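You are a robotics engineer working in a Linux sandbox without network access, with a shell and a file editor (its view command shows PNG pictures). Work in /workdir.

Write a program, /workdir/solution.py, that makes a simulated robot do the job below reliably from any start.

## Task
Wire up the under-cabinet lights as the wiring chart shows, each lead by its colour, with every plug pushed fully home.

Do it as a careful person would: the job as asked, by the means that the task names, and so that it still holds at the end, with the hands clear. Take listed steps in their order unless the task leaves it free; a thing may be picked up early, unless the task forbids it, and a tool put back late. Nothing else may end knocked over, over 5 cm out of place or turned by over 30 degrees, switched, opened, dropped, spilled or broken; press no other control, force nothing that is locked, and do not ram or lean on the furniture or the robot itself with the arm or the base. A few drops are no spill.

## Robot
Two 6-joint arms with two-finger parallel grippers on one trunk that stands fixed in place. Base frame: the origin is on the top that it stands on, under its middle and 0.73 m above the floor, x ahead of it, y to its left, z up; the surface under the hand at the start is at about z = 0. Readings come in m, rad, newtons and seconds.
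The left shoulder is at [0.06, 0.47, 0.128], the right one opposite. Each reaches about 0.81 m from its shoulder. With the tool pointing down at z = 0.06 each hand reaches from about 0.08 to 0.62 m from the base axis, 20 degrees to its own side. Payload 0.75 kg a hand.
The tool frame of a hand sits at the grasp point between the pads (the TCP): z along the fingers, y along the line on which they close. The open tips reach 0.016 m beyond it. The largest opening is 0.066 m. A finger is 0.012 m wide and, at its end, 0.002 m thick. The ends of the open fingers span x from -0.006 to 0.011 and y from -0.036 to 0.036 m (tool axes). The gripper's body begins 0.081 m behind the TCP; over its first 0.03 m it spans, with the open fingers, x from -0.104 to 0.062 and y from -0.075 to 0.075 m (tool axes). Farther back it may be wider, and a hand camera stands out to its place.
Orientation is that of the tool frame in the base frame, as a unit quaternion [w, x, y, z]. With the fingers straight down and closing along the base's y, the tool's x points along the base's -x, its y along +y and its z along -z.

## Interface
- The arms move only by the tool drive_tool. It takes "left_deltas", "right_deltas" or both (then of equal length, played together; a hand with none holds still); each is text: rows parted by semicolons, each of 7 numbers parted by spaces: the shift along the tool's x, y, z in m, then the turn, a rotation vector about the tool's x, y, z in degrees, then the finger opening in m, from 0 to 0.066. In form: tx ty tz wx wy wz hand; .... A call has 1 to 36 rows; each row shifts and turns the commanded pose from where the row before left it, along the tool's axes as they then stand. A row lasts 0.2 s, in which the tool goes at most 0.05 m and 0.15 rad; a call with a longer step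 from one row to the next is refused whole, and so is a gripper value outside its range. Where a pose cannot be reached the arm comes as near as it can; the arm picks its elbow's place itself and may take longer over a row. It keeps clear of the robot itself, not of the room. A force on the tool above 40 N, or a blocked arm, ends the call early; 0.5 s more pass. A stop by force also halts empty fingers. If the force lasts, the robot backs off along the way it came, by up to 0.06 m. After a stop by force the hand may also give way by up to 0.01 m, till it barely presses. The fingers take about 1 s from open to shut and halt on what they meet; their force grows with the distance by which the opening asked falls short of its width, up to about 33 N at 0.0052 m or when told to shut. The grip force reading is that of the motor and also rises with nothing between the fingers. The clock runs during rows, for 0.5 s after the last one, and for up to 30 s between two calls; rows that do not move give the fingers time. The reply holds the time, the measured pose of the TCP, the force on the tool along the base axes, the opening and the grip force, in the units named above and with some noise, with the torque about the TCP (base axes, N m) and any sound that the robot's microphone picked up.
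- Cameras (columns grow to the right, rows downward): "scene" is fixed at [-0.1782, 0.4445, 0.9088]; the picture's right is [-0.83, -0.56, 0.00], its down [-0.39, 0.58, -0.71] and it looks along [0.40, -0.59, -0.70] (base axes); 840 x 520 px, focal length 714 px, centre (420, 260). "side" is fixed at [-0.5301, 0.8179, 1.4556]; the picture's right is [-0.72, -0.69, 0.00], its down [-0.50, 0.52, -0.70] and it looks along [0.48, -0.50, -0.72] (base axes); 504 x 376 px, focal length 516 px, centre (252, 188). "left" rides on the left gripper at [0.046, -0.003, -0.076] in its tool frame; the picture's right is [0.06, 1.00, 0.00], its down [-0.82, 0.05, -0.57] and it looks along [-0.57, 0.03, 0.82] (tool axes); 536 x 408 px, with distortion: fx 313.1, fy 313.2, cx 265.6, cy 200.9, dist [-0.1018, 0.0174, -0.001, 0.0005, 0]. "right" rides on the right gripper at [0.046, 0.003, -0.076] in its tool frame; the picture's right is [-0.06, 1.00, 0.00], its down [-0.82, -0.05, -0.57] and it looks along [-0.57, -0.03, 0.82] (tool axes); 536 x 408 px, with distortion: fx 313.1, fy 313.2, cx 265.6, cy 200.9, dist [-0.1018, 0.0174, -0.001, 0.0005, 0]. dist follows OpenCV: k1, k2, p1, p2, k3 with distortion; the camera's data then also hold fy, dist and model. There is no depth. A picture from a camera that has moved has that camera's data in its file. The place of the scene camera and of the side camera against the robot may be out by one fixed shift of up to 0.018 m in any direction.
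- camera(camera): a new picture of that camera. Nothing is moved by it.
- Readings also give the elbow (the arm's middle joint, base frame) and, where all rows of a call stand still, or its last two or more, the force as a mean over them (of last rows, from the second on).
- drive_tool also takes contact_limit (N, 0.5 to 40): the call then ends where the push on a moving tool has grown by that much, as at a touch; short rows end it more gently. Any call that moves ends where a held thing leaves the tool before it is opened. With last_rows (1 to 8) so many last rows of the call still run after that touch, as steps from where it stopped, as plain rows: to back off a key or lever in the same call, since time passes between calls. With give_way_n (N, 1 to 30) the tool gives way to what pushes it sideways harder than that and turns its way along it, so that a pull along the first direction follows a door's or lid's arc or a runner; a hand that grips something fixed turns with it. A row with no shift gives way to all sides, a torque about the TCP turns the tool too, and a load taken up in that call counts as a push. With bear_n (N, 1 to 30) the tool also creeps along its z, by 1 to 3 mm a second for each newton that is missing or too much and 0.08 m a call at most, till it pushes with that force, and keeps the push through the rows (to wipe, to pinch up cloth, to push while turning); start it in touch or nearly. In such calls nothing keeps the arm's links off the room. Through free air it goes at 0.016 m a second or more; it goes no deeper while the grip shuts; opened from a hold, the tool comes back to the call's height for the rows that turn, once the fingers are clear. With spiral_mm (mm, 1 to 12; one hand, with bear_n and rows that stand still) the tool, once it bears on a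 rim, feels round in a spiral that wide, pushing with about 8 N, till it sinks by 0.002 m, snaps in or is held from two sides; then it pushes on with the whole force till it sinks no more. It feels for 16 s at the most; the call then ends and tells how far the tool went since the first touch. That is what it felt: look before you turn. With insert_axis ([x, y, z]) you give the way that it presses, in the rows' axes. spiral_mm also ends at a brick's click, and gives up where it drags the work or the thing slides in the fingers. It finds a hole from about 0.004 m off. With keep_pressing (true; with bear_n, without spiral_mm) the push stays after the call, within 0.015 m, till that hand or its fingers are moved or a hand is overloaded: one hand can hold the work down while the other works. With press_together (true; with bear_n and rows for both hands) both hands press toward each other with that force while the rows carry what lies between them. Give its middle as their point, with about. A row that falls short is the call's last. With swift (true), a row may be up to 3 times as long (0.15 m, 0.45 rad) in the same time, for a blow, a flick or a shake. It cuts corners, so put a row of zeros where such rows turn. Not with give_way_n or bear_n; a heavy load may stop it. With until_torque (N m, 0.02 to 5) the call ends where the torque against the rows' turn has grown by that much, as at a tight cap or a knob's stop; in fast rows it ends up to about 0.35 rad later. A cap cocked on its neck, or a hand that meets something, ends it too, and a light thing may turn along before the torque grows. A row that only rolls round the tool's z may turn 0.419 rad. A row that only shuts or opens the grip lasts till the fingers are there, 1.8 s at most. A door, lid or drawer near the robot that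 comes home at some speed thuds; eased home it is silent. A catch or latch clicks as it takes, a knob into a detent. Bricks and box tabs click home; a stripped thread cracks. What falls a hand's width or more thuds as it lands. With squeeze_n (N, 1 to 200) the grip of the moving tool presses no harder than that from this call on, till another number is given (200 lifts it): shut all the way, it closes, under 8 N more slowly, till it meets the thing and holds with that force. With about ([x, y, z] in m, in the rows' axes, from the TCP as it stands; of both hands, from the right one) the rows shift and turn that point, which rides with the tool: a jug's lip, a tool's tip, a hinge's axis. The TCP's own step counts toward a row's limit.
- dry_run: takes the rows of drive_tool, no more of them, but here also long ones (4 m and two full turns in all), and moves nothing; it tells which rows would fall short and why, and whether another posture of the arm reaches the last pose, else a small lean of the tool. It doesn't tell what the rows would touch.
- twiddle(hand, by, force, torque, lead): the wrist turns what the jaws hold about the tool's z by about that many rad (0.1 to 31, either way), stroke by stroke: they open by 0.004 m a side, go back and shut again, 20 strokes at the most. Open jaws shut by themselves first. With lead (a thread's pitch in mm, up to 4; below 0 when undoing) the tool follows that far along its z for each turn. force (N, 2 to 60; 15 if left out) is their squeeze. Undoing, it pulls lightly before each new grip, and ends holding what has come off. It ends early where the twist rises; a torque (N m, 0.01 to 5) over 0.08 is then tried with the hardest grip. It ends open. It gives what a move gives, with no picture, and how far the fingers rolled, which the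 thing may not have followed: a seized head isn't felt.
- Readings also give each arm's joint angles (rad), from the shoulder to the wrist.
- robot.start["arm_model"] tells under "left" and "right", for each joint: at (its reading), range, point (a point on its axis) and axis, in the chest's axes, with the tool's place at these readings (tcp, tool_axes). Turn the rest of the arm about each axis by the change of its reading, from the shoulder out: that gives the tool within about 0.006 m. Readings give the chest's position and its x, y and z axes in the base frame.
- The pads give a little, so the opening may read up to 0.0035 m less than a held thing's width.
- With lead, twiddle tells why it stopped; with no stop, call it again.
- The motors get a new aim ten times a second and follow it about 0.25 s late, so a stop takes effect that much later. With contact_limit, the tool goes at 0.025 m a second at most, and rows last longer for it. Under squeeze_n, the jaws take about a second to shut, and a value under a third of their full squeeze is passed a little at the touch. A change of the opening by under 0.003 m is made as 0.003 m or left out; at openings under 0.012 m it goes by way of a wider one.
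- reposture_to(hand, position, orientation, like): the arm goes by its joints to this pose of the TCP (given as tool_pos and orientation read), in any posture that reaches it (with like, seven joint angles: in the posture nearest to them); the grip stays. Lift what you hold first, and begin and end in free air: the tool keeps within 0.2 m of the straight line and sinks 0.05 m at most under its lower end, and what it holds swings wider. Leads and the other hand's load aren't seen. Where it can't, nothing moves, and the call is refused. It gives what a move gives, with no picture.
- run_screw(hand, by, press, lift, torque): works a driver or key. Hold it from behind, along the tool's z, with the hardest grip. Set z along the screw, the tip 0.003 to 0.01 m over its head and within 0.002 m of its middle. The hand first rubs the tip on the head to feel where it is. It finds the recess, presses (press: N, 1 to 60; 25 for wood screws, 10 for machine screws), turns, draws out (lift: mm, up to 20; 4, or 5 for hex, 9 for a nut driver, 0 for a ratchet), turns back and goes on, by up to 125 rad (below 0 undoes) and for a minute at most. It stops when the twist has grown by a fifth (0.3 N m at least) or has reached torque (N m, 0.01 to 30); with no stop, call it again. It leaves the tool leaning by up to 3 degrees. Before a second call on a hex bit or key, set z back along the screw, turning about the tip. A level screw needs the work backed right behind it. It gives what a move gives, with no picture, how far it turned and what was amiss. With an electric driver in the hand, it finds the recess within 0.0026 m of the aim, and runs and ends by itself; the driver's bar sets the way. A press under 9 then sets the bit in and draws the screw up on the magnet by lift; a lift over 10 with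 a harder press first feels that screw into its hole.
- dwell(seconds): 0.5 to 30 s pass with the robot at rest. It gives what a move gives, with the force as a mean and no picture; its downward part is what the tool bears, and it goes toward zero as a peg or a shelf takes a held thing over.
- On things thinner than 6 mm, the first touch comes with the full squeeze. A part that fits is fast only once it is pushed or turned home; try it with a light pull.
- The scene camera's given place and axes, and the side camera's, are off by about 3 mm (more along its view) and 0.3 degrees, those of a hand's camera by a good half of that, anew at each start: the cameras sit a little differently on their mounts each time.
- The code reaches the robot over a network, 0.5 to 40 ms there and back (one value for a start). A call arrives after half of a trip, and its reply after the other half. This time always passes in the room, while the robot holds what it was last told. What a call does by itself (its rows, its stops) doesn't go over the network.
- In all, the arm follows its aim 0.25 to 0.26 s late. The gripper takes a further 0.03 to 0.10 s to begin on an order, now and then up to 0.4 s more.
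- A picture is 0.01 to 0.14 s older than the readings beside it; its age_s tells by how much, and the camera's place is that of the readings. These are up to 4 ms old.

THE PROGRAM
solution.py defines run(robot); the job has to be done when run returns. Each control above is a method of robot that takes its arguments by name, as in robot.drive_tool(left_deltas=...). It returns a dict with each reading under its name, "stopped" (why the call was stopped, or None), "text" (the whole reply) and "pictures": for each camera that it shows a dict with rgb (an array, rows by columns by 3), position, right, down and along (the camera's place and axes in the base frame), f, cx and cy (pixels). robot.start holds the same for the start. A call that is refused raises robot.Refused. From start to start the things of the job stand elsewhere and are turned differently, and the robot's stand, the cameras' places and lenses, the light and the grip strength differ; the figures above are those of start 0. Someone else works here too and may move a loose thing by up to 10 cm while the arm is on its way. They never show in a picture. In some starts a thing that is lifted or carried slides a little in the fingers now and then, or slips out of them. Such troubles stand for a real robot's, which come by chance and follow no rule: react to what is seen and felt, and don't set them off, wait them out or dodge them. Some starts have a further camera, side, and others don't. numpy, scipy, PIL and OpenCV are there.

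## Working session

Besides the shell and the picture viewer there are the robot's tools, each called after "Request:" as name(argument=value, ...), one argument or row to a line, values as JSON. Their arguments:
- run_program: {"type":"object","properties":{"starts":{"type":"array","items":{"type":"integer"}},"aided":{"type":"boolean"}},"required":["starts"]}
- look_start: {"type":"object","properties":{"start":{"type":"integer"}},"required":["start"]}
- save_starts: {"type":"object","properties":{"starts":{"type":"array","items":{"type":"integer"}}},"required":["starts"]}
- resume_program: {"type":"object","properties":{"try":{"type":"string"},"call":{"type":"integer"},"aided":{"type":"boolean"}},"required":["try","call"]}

Start 0 reads:
clock: 0.0
left_tool_pos: [0.3954, 0.4709, 0.2033]
left_orientation: [-0.007, 0.001, 1.0, 0.001]
left_force: [0.4, -0.9, 0.0]
left_wrist_torque: [-0.01, 0.04, 0.02]
left_opening: 0.0659
left_gripper_force: 0.1
left_joint angles: [-0.002, -0.066, 0.0, 1.731, -0.002, 1.491, -0.005]
left_elbow: [0.1, 0.4699, 0.4308]
right_tool_pos: [0.2895, -0.3016, 0.3268]
right_orientation: [-0.005, -0.002, 1.0, -0.003]
right_force: [0.0, 0.5, -0.6]
right_wrist_torque: [0.01, 0.0, 0.01]
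right_opening: 0.0659
right_gripper_force: 0.0
right_joint angles: [0.632, -0.188, 0.0, 1.445, 0.002, 1.899, 0.628]
right_elbow: [0.0619, -0.469, 0.4341]
chest position: [0.0, 0.0002, 0.1281]
chest axes: [[1.0, 0.0, 0.0], [0.0, 1.0, 0.0], [0.0, 0.0, 1.0]]
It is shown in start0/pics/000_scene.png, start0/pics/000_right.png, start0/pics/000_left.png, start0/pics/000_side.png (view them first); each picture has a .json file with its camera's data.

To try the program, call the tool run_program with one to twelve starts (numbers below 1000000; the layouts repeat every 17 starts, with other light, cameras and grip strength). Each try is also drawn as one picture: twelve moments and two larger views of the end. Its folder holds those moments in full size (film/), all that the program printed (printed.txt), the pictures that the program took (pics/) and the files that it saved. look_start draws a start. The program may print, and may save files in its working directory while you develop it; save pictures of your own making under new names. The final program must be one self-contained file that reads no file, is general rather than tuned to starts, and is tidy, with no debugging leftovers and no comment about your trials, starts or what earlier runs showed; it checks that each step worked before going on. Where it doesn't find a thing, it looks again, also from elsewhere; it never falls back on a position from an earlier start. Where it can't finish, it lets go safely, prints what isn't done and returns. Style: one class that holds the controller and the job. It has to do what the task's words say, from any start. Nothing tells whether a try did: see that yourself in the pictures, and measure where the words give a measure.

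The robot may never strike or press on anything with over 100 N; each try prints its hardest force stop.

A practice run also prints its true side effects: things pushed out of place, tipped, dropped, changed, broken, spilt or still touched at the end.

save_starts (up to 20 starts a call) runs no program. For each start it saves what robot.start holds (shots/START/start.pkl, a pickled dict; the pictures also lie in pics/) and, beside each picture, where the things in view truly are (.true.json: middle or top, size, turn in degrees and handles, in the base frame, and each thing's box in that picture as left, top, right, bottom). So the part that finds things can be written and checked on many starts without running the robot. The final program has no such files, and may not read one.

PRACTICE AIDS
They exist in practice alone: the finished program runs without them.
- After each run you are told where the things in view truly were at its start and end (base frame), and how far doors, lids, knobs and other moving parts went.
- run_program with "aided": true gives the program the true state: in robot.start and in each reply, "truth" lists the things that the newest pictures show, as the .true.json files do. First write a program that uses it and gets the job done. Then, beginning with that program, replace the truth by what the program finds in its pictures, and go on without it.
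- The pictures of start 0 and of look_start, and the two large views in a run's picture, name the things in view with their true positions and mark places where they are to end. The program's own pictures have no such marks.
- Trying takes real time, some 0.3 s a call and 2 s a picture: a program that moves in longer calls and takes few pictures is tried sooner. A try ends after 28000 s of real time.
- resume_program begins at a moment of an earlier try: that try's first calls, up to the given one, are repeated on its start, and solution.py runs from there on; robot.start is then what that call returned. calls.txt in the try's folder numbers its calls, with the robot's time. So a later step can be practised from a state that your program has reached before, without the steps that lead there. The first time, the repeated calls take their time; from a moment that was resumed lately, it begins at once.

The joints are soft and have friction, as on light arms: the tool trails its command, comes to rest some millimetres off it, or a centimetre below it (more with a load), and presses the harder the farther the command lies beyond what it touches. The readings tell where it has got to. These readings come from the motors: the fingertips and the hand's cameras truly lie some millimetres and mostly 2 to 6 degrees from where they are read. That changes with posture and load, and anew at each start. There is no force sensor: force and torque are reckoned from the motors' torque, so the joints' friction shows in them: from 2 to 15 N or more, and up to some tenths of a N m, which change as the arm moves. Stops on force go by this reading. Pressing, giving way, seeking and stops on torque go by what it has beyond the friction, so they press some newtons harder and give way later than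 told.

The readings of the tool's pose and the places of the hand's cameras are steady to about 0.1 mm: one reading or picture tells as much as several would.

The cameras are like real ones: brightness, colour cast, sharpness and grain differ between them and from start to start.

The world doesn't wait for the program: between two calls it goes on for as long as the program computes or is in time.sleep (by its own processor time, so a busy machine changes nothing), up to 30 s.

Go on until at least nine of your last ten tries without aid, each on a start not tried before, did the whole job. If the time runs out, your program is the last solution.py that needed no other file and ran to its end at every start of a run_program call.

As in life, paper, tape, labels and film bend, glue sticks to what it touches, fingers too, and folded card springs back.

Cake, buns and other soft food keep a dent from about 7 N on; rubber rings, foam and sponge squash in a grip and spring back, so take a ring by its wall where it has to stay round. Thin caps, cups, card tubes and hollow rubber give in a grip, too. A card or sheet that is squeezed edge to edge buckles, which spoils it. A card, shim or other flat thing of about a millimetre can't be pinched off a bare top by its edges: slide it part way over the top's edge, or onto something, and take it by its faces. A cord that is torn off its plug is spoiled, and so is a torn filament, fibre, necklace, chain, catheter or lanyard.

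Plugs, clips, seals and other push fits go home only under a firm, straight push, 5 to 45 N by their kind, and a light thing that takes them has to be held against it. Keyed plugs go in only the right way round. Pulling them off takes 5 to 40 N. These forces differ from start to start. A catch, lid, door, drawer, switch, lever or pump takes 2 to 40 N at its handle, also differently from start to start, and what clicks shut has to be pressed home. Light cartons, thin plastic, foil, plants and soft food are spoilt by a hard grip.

```bash
cd /workdir; ls -laR . | head -60; cat start0/pics/*.json; nproc; free -g; python3 -c "import cv2, scipy, numpy, sys; print(cv2.__version__, scipy.__version__, numpy.__version__, sys.version)"; pip list 2>/dev/null
```

```text
.:
total 16
drwxr-xr-x  4 agent agent 4096 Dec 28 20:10 .
drwxr-xr-x 22 root  root  4096 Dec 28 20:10 ..
drwxr-xr-x  2 agent agent 4096 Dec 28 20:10 pics
drwxr-xr-x  3 agent agent 4096 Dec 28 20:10 start0

./pics:
total 8
drwxr-xr-x 2 agent agent 4096 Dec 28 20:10 .
drwxr-xr-x 4 agent agent 4096 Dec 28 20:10 ..

./start0:
total 12
drwxr-xr-x 3 agent agent 4096 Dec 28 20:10 .
drwxr-xr-x 4 agent agent 4096 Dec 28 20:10 ..
drwxr-xr-x 2 agent agent 4096 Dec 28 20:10 pics

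./start0/pics:
total 1616
drwxr-xr-x 2 agent agent   4096 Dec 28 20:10 .
drwxr-xr-x 3 agent agent   4096 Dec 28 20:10 ..
-rw-r--r-- 1 agent agent    274 Jan  1  1970 000_left.json
-rw-r--r-- 1 agent agent 287186 Jan  1  1970 000_left.png
-rw-r--r-- 1 agent agent    278 Jan  1  1970 000_right.json
-rw-r--r-- 1 agent agent 307836 Jan  1  1970 000_right.png
-rw-r--r-- 1 agent agent    197 Jan  1  1970 000_scene.json
-rw-r--r-- 1 agent agent 714855 Jan  1  1970 000_scene.png
-rw-r--r-- 1 agent agent    200 Jan  1  1970 000_side.json
-rw-r--r-- 1 agent agent 307432 Jan  1  1970 000_side.png
{"position": [0.3495, 0.4684, 0.2807], "right": [-0.0584, 0.9983, 0.0016], "down": [0.8251, 0.0474, 0.563], "along": [0.562, 0.0341, -0.8264], "f": 313.1, "cx": 265.6, "cy": 200.9, "fy": 313.2, "dist": [-0.1018, 0.0174, -0.001, 0.0005, 0], "model": "radial", "age_s": 0.049}{"position": [0.2441, -0.2987, 0.4033], "right": [0.0551, 0.9985, -0.008], "down": [0.8234, -0.0409, 0.5659], "along": [0.5647, -0.0377, -0.8244], "f": 313.1, "cx": 265.6, "cy": 200.9, "fy": 313.2, "dist": [-0.1018, 0.0174, -0.001, 0.0005, 0], "model": "radial", "age_s": 0.026}{"position": [-0.1782, 0.4445, 0.9088], "right": [-0.8295, -0.5585, 0.0], "down": [-0.3933, 0.5841, -0.71], "along": [0.3966, -0.5889, -0.7042], "f": 714.3, "cx": 420.0, "cy": 260.0, "age_s": 0.03}{"position": [-0.5301, 0.8179, 1.4556], "right": [-0.7195, -0.6945, 0.0], "down": [-0.4975, 0.5154, -0.6978], "along": [0.4846, -0.5021, -0.7163], "f": 516.5, "cx": 252.0, "cy": 188.0, "age_s": 0.023}2
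               total        used        free      shared  buff/cache   available
Mem:               3           0           3           0           0           3
Swap:              0           0           0
4.12.0 1.16.1 2.3.5 3.13.15 (main, Aug  5 2026, 12:25:43) [GCC 15.3.0]
```

View /workdir/start0/pics/000_scene.png

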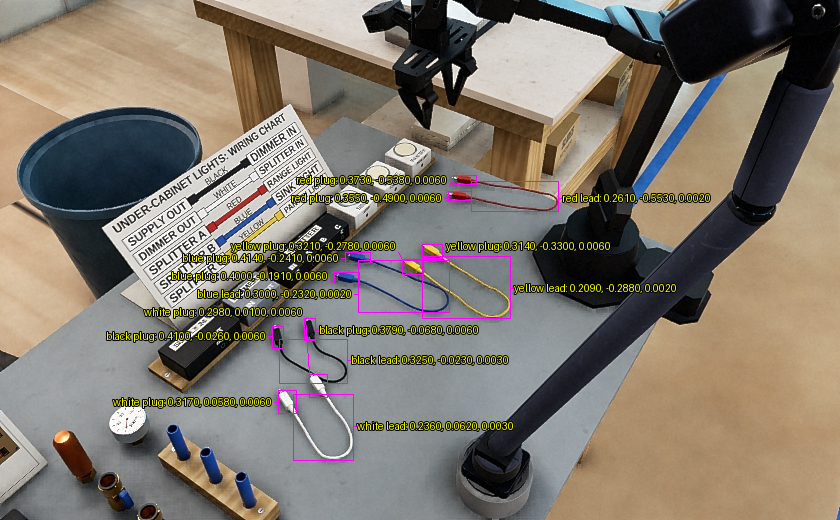

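View /workdir/start0/pics/000_right.png

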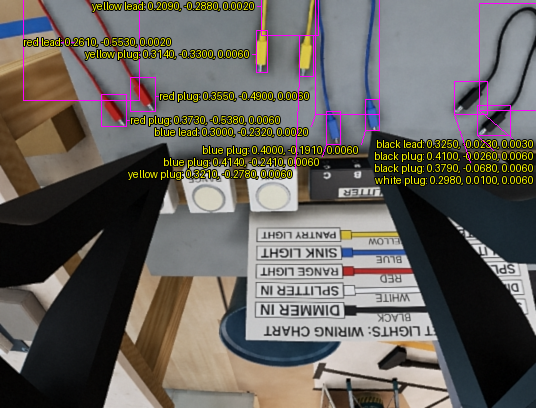

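View /workdir/start0/pics/000_left.png

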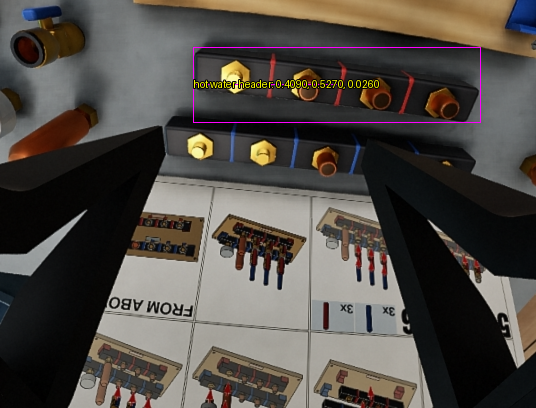

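View /workdir/start0/pics/000_side.png

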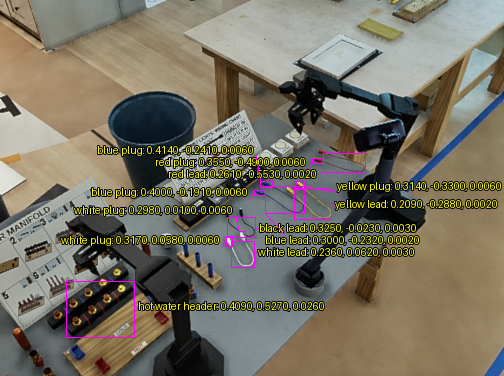

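Request:
save_starts(
  starts=[0,1,2,3,4,5,6,7,8,9,10,11,12,13,14,15,16],
)

```text
shots/0: start.pkl, pics/000_scene.true.json, pics/000_right.true.json, pics/000_left.true.json, pics/000_side.true.json
shots/1: start.pkl, pics/000_scene.true.json, pics/000_right.true.json, pics/000_left.true.json, pics/000_side.true.json
shots/2: start.pkl, pics/000_scene.true.json, pics/000_right.true.json, pics/000_left.true.json, pics/000_side.true.json
shots/3: start.pkl, pics/000_scene.true.json, pics/000_right.true.json, pics/000_left.true.json, pics/000_side.true.json
shots/4: start.pkl, pics/000_scene.true.json, pics/000_right.true.json, pics/000_left.true.json, pics/000_side.true.json
shots/5: start.pkl, pics/000_scene.true.json, pics/000_right.true.json, pics/000_left.true.json, pics/000_side.true.json
shots/6: start.pkl, pics/000_scene.true.json, pics/000_right.true.json, pics/000_left.true.json, pics/000_side.true.json
shots/7: start.pkl, pics/000_scene.true.json, pics/000_right.true.json, pics/000_left.true.json, pics/000_side.true.json
shots/8: start.pkl, pics/000_scene.true.json, pics/000_right.true.json, pics/000_left.true.json, pics/000_side.true.json
shots/9: start.pkl, pics/000_scene.true.json, pics/000_right.true.json, pics/000_left.true.json, pics/000_side.true.json
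shots/10: start.pkl, pics/000_scene.true.json, pics/000_right.true.json, pics/000_left.true.json, pics/000_side.true.json
shots/11: start.pkl, pics/000_scene.true.json, pics/000_right.true.json, pics/000_left.true.json, pics/000_side.true.json
shots/12: start.pkl, pics/000_scene.true.json, pics/000_right.true.json, pics/000_left.true.json, pics/000_side.true.json
shots/13: start.pkl, pics/000_scene.true.json, pics/000_right.true.json, pics/000_left.true.json, pics/000_side.true.json
shots/14: start.pkl, pics/000_scene.true.json, pics/000_right.true.json, pics/000_left.true.json, pics/000_side.true.json
shots/15: start.pkl, pics/000_scene.true.json, pics/000_right.true.json, pics/000_left.true.json, pics/000_side.true.json
shots/16: start.pkl, pics/000_scene.true.json, pics/000_right.true.json, pics/000_left.true.json, pics/000_side.true.json
```

```bash
cd /workdir; ls -R shots/0 shots/1; cat shots/0/pics/000_scene.true.json; echo; cat shots/0/pics/000_right.true.json; python3 -c "
import pickle
d=pickle.load(open('shots/0/start.pkl','rb'))
for k,v in d.items():
    if k=='pictures':
        for c,p in v.items(): print(c,{a:(b if a!='rgb' else b.shape) for a,b in p.items()})
    else: print(k,':',v)
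"
```

```text
shots/0:
pics
start.pkl

shots/0/pics:
000_left.json
000_left.png
000_left.true.json
000_right.json
000_right.png
000_right.true.json
000_scene.json
000_scene.png
000_scene.true.json
000_side.json
000_side.png
000_side.true.json

shots/1:
pics
start.pkl

shots/1/pics:
000_left.json
000_left.png
000_left.true.json
000_right.json
000_right.png
000_right.true.json
000_scene.json
000_scene.png
000_scene.true.json
000_side.json
000_side.png
000_side.true.json
{"time_s": 0.0, "things": [{"name": "black lead", "centre": [0.325, -0.023, 0.003], "corners": [[0.393, -0.013, 0.006], [0.284, -0.009, 0.002], [0.279, -0.036, 0.002], [0.362, -0.055, 0.006]], "top_z": 0.006, "box": [279, 339, 347, 383]}, {"name": "black plug", "centre": [0.41, -0.026, 0.006], "size": [0.012, 0.012, 0.046], "yaw": -127.0, "tilt": 90, "foot_top_z": [0.0, 0.012], "box": [272, 326, 283, 348]}, {"name": "black plug", "centre": [0.379, -0.068, 0.006], "size": [0.012, 0.012, 0.046], "yaw": -127.0, "tilt": 90, "foot_top_z": [0.0, 0.012], "box": [304, 318, 315, 340]}, {"name": "white lead", "centre": [0.236, 0.062, 0.003], "corners": [[0.297, 0.066, 0.006], [0.209, 0.095, 0.002], [0.194, 0.062, 0.002], [0.278, 0.018, 0.006]], "top_z": 0.006, "box": [293, 394, 353, 460]}, {"name": "white plug", "centre": [0.317, 0.058, 0.006], "size": [0.012, 0.012, 0.046], "yaw": -112.0, "tilt": 90, "foot_top_z": [0.0, 0.012], "box": [278, 390, 296, 413]}, {"name": "white plug", "centre": [0.298, 0.01, 0.006], "size": [0.012, 0.012, 0.046], "yaw": -112.0, "tilt": 90, "foot_top_z": [0.0, 0.012], "box": [309, 374, 327, 397]}, {"name": "red lead", "centre": [0.261, -0.553, 0.002], "corners": [[0.353, -0.546, 0.006], [0.335, -0.497, 0.006], [0.189, -0.563, 0.002], [0.198, -0.595, 0.002]], "top_z": 0.006, "box": [471,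 181, 558, 211]}, {"name": "red plug", "centre": [0.355, -0.49, 0.006], "size": [0.012, 0.012, 0.046], "yaw": -69.0, "tilt": 90, "foot_top_z": [0.0, 0.012], "box": [448, 191, 471, 200]}, {"name": "red plug", "centre": [0.373, -0.538, 0.006], "size": [0.012, 0.012, 0.046], "yaw": -69.0, "tilt": 90, "foot_top_z": [0.0, 0.012], "box": [453, 175, 476, 184]}, {"name": "blue lead", "centre": [0.3, -0.232, 0.002], "corners": [[0.394, -0.247, 0.006], [0.38, -0.197, 0.006], [0.233, -0.216, 0.002], [0.236, -0.257, 0.002]], "top_z": 0.006, "box": [358, 260, 449, 312]}, {"name": "blue plug", "centre": [0.4, -0.191, 0.006], "size": [0.012, 0.012, 0.046], "yaw": -74.0, "tilt": 90, "foot_top_z": [0.0, 0.012], "box": [334, 272, 359, 283]}, {"name": "blue plug", "centre": [0.414, -0.241, 0.006], "size": [0.012, 0.012, 0.046], "yaw": -74.0, "tilt": 90, "foot_top_z": [0.0, 0.012], "box": [345, 252, 370, 263]}, {"name": "yellow lead", "centre": [0.209, -0.288, 0.002], "corners": [[0.3, -0.275, 0.006], [0.147, -0.258, 0.002], [0.14, -0.301, 0.002], [0.293, -0.327, 0.006]], "top_z": 0.006, "box": [422, 256, 510, 318]}, {"name": "yellow plug", "centre": [0.321, -0.278, 0.006], "size": [0.012, 0.012, 0.046], "yaw": -98.0, "tilt": 90, "foot_top_z": [0.0, 0.012], "box": [402, 259, 423, 274]}, {"name": "yellow plug", "centre": [0.314, -0.33, 0.006], "size": [0.012, 0.012, 0.046], "yaw": -98.0, "tilt": 90, "foot_top_z": [0.0, 0.012], "box": [422, 244, 442, 258]}, {"name": "hot water header", "centre": [0.409, 0.527, 0.026], "size": [0.232, 0.03, 0.051], "yaw": -90.0, "tilt": 0, "foot_top_z": [0.0, 0.051]}]}
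{"time_s": 0.0, "things": [{"name": "black lead", "centre": [0.325, -0.023, 0.003], "corners": [[0.393, -0.013, 0.006], [0.284, -0.009, 0.002], [0.279, -0.036, 0.002], [0.362, -0.055, 0.006]], "top_z": 0.006, "box": [479, 3, 546, 110]}, {"name": "black plug", "centre": [0.41, -0.026, 0.006], "size": [0.012, 0.012, 0.046], "yaw": -127.0, "tilt": 90, "foot_top_z": [0.0, 0.012], "box": [477, 105, 510, 135]}, {"name": "black plug", "centre": [0.379, -0.068, 0.006], "size": [0.012, 0.012, 0.046], "yaw": -127.0, "tilt": 90, "foot_top_z": [0.0, 0.012], "box": [454, 81, 487, 114]}, {"name": "white lead", "centre": [0.236, 0.062, 0.003], "corners": [[0.297, 0.066, 0.006], [0.209, 0.095, 0.002], [0.194, 0.062, 0.002], [0.278, 0.018, 0.006]], "top_z": 0.006}, {"name": "white plug", "centre": [0.317, 0.058, 0.006], "size": [0.012, 0.012, 0.046], "yaw": -112.0, "tilt": 90, "foot_top_z": [0.0, 0.012]}, {"name": "white plug", "centre": [0.298, 0.01, 0.006], "size": [0.012, 0.012, 0.046], "yaw": -112.0, "tilt": 90, "foot_top_z": [0.0, 0.012], "box": [536, 32, 544, 51]}, {"name": "red lead", "centre": [0.261, -0.553, 0.002], "corners": [[0.353, -0.546, 0.006], [0.335, -0.497, 0.006], [0.189, -0.563, 0.002], [0.198, -0.595, 0.002]], "top_z": 0.006, "box": [23, -19, 139, 100]}, {"name": "red plug", "centre": [0.355, -0.49, 0.006], "size": [0.012, 0.012, 0.046], "yaw": -69.0, "tilt": 90, "foot_top_z": [0.0, 0.012], "box": [130, 77, 155, 111]}, {"name": "red plug", "centre": [0.373, -0.538, 0.006], "size": [0.012, 0.012, 0.046], "yaw": -69.0, "tilt": 90, "foot_top_z": [0.0, 0.012], "box": [101, 94, 126, 126]}, {"name": "blue lead", "centre": [0.3, -0.232, 0.002], "corners": [[0.394, -0.247, 0.006], [0.38, -0.197, 0.006], [0.233, -0.216, 0.002], [0.236, -0.257, 0.002]], "top_z": 0.006, "box":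 [315, -22, 379, 114]}, {"name": "blue plug", "centre": [0.4, -0.191, 0.006], "size": [0.012, 0.012, 0.046], "yaw": -74.0, "tilt": 90, "foot_top_z": [0.0, 0.012], "box": [365, 99, 379, 130]}, {"name": "blue plug", "centre": [0.414, -0.241, 0.006], "size": [0.012, 0.012, 0.046], "yaw": -74.0, "tilt": 90, "foot_top_z": [0.0, 0.012], "box": [326, 111, 340, 144]}, {"name": "yellow lead", "centre": [0.209, -0.288, 0.002], "corners": [[0.3, -0.275, 0.006], [0.147, -0.258, 0.002], [0.14, -0.301, 0.002], [0.293, -0.327, 0.006]], "top_z": 0.006, "box": [261, -23, 318, 35]}, {"name": "yellow plug", "centre": [0.321, -0.278, 0.006], "size": [0.012, 0.012, 0.046], "yaw": -98.0, "tilt": 90, "foot_top_z": [0.0, 0.012], "box": [299, 35, 313, 76]}, {"name": "yellow plug", "centre": [0.314, -0.33, 0.006], "size": [0.012, 0.012, 0.046], "yaw": -98.0, "tilt": 90, "foot_top_z": [0.0, 0.012], "box": [256, 30, 267, 72]}, {"name": "hot water header", "centre": [0.409, 0.527, 0.026], "size": [0.232, 0.03, 0.051], "yaw": -90.0, "tilt": 0, "foot_top_z": [0.0, 0.051]}]}stopped : None
text : clock: 0.0
left_tool_pos: [0.3954, 0.4709, 0.2033]
left_orientation: [-0.007, 0.001, 1.0, 0.001]
left_force: [0.4, -0.9, 0.0]
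left_wrist_torque: [-0.01, 0.04, 0.02]
left_opening: 0.0659
left_gripper_force: 0.1
left_joint angles: [-0.002, -0.066, 0.0, 1.731, -0.002, 1.491, -0.005]
left_elbow: [0.1, 0.4699, 0.4308]
right_tool_pos: [0.2895, -0.3016, 0.3268]
right_orientation: [-0.005, -0.002, 1.0, -0.003]
right_force: [0.0, 0.5, -0.6]
right_wrist_torque: [0.01, 0.0, 0.01]
right_opening: 0.0659
right_gripper_force: 0.0
right_joint angles: [0.632, -0.188, 0.0, 1.445, 0.002, 1.899, 0.628]
right_elbow: [0.0619, -0.469, 0.4341]
chest position: [0.0, 0.0002, 0.1281]
chest axes: [[1.0, 0.0, 0.0], [0.0, 1.0, 0.0], [0.0, 0.0, 1.0]]
clock : 0.0
left_tool_pos : [0.3954, 0.4709, 0.2033]
left_orientation : [-0.007, 0.001, 1.0, 0.001]
left_force : [0.4, -0.9, 0.0]
left_wrist_torque : [-0.01, 0.04, 0.02]
left_opening : 0.0659
left_gripper_force : 0.1
left_joint angles : [-0.002, -0.066, 0.0, 1.731, -0.002, 1.491, -0.005]
left_elbow : [0.1, 0.4699, 0.4308]
right_tool_pos : [0.2895, -0.3016, 0.3268]
right_orientation : [-0.005, -0.002, 1.0, -0.003]
right_force : [0.0, 0.5, -0.6]
right_wrist_torque : [0.01, 0.0, 0.01]
right_opening : 0.0659
right_gripper_force : 0.0
right_joint angles : [0.632, -0.188, 0.0, 1.445, 0.002, 1.899, 0.628]
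right_elbow : [0.0619, -0.469, 0.4341]
chest position : [0.0, 0.0002, 0.1281]
chest axes : [[1.0, 0.0, 0.0], [0.0, 1.0, 0.0], [0.0, 0.0, 1.0]]
scene {'position': array([-0.1782,  0.4445,  0.9088]), 'right': array([-0.8295, -0.5585,  0.    ]), 'down': array([-0.3933,  0.5841, -0.71  ]), 'along': array([ 0.3966, -0.5889, -0.7042]), 'f': 714.3, 'cx': 420.0, 'cy': 260.0, 'age_s': 0.03, 'rgb': (520, 840, 3)}
right {'position': array([ 0.2441, -0.2987,  0.4033]), 'right': array([ 0.0551,  0.9985, -0.008 ]), 'down': array([ 0.8234, -0.0409,  0.5659]), 'along': array([ 0.5647, -0.0377, -0.8244]), 'f': 313.1, 'cx': 265.6, 'cy': 200.9, 'fy': 313.2, 'dist': array([-0.1018,  0.0174, -0.001 ,  0.0005,  0.    ]), 'model': 'radial', 'age_s': 0.026, 'rgb': (408, 536, 3)}
left {'position': array([0.3495, 0.4684, 0.2807]), 'right': array([-0.0584,  0.9983,  0.0016]), 'down': array([0.8251, 0.0474, 0.563 ]), 'along': array([ 0.562 ,  0.0341, -0.8264]), 'f': 313.1, 'cx': 265.6, 'cy': 200.9, 'fy': 313.2, 'dist': array([-0.1018,  0.0174, -0.001 ,  0.0005,  0.    ]), 'model': 'radial', 'age_s': 0.049, 'rgb': (408, 536, 3)}
side {'position': array([-0.5301,  0.8179,  1.4556]), 'right': array([-0.7195, -0.6945,  0.    ]), 'down': array([-0.4975,  0.5154, -0.6978]), 'along': array([ 0.4846, -0.5021, -0.7163]), 'f': 516.5, 'cx': 252.0, 'cy': 188.0, 'age_s': 0.023, 'rgb': (376, 504, 3)}
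arm_model : {'left': {'at': [-0.00157, -0.06632, 0.0, 1.73137, -0.00175, 1.49121, -0.00471], 'range': [[-3.05433, 3.05433], [-1.81514, 1.22173], [0.0, 0.0], [0.03491, 3.10669], [-3.05433, 3.05433], [-1.8326, 2.19911], [-3.05433, 3.05433]], 'point': [[0.06, 0.47, -0.048], [0.06, 0.47, 0.0], [0.06, 0.47, 0.0], [0.0995, 0.4701, 0.3033], [0.2987, 0.4704, 0.2845], [0.3982, 0.4705, 0.2751], [0.3967, 0.4707, 0.1703]], 'axis': [[0.0, 0.0, -1.0], [-0.0015, 1.0, 0.0], [0.0, 0.0, 0.0], [-0.0015, 1.0, 0.0], [-0.9956, -0.0015, 0.0942], [-0.0013, 1.0, 0.0018], [0.0147, -0.0018, 0.9999]], 'slides': [False, False, False, False, False, False, False], 'tcp': [0.3953, 0.4709, 0.0753], 'tool_axes': [[-0.9999, 0.0026, 0.0139], [0.0026, 1.0, 0.0017], [-0.0139, 0.0018, -0.9999]]}, 'right': {'at': [0.63216, -0.18937, 0.0, 1.44583, 0.00192, 1.89805, 0.62849], 'range': [[-3.05433, 3.05433], [-1.81514, 1.22173], [0.0, 0.0], [0.03491, 3.10669], [-3.05433, 3.05433], [-1.8326, 2.19911], [-3.05433, 3.05433]], 'point': [[0.06, -0.47, -0.048], [0.06, -0.47, 0.0], [0.06, -0.47, 0.0], [0.0616, -0.4688, 0.3059], [0.2151, -0.3564, 0.3677], [0.2918, -0.3002, 0.3986], [0.2906, -0.3009, 0.2939]], 'axis': [[0.0, 0.0, 1.0], [-0.5908, 0.8068, 0.0], [0.0, 0.0, 0.0], [-0.5908, 0.8068, 0.0], [0.7673, 0.5619, 0.3091], [-0.5913, 0.8064, 0.0018], [-0.0116, -0.0062, -0.9999]], 'slides': [False, False, False, False, False, False, False], 'tcp': [0.2896, -0.3015, 0.1989], 'tool_axes': [[-0.9999, -0.0035, 0.0108], [-0.0035, 1.0, -0.0062], [-0.0108, -0.0062, -0.9999]]}}
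```

```bash
cd /workdir; mkdir -p v; cat > mont.py <<'E'
import pickle,cv2,numpy as np,sys
def load(s): return pickle.load(open(f'shots/{s}/start.pkl','rb'))
if __name__=='__main__':
  for g,ss in enumerate([range(0,4),range(4,8),range(8,12),range(12,16),range(16,17)]):
    ims=[]
    for s in ss:
        d=load(s); im=d['pictures']['scene']['rgb'][:,:,::-1].copy()
        print(s,list(d['pictures']),d['right_tool_pos'],d['left_tool_pos'],d['pictures']['scene']['position'],d['pictures']['scene']['f'],d['pictures']['right']['f'],im.shape)
        cv2.putText(im,str(s),(10,30),0,1,(0,0,255),2); ims.append(im)
    while len(ims)<4: ims.append(np.zeros_like(ims[0]))
    cv2.imwrite(f'v/sc{g}.png',np.vstack([np.hstack(ims[:2]),np.hstack(ims[2:])]))
E
python3 mont.py
```

```text
0 ['scene', 'right', 'left', 'side'] [0.2895, -0.3016, 0.3268] [0.3954, 0.4709, 0.2033] [-0.1782  0.4445  0.9088] 714.3 313.1 (520, 840, 3)
1 ['scene', 'right', 'left', 'side'] [0.4029, -0.4276, 0.2553] [0.3967, 0.4696, 0.2501] [-0.1615  0.8217  1.1166] 714.3 313.1 (520, 840, 3)
2 ['scene', 'right', 'left', 'side'] [0.3983, -0.4295, 0.2575] [0.3959, 0.4691, 0.2517] [-0.4149  0.6393  1.1015] 714.3 313.1 (520, 840, 3)
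3 ['scene', 'right', 'left', 'side'] [0.3204, -0.3066, 0.2569] [0.3963, 0.4705, 0.251] [-0.4064  0.6777  1.0788] 714.3 313.1 (520, 840, 3)
4 ['scene', 'right', 'left', 'side'] [0.3073, -0.3414, 0.361] [0.3956, 0.4705, 0.2036] [-0.3025  0.5906  1.2033] 714.3 313.1 (520, 840, 3)
5 ['scene', 'right', 'left', 'side'] [0.3679, -0.4089, 0.2805] [0.3968, 0.4702, 0.2748] [ 0.1006 -0.8602  0.6665] 665.9 313.1 (520, 840, 3)
6 ['scene', 'right', 'left', 'side'] [0.3271, -0.4023, 0.2754] [0.3964, 0.4698, 0.2696] [-0.0473  0.6381  0.8211] 714.3 313.1 (520, 840, 3)
7 ['scene', 'right', 'left', 'side'] [0.312, -0.398, 0.3559] [0.3954, 0.4693, 0.2034] [-0.092   0.5247  0.9128] 714.3 313.1 (520, 840, 3)
8 ['scene', 'right', 'left', 'side'] [0.3276, -0.3395, 0.3205] [0.3952, 0.4707, 0.203] [-0.0408  0.5394  0.915 ] 714.3 313.1 (520, 840, 3)
9 ['scene', 'right', 'left', 'side'] [0.2978, -0.3302, 0.3327] [0.3955, 0.4704, 0.2037] [-0.1996  0.7152  1.1801] 714.3 313.1 (520, 840, 3)
10 ['scene', 'right', 'left', 'side'] [0.3182, -0.4726, 0.2634] [0.3964, 0.4699, 0.2572] [-0.0352  0.539   0.9123] 714.3 313.1 (520, 840, 3)
11 ['scene', 'right', 'left', 'side'] [0.3137, -0.3995, 0.2879] [0.3967, 0.471, 0.2824] [-0.3281  0.5544  1.2142] 714.3 313.1 (520, 840, 3)
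12 ['scene', 'right', 'left', 'side'] [0.2651, -0.323, 0.3511] [0.3948, 0.4694, 0.2028] [-0.1126  0.4827  0.9319] 714.3 313.1 (520, 840, 3)
13 ['scene', 'right', 'left', 'side'] [0.2863, -0.3046, 0.3587] [0.395, 0.4704, 0.2033] [-0.1677  0.7286  1.1848] 714.3 313.1 (520, 840, 3)
14 ['scene', 'right', 'left', 'side'] [0.2737, -0.3497, 0.3365] [0.3956, 0.4696, 0.2035] [-7.000e-04  6.083e-01  8.714e-01] 619.0 313.1 (520, 840, 3)
15 ['scene', 'right', 'left', 'side'] [0.2525, -0.3339, 0.3591] [0.3955, 0.4697, 0.2037] [-0.4628  0.6386  1.073 ] 714.3 313.1 (520, 840, 3)
16 ['scene', 'right', 'left', 'side'] [0.3824, -0.4063, 0.2956] [0.397, 0.4692, 0.2904] [-0.1346  0.662   1.2439] 714.3 313.1 (520, 840, 3)
```

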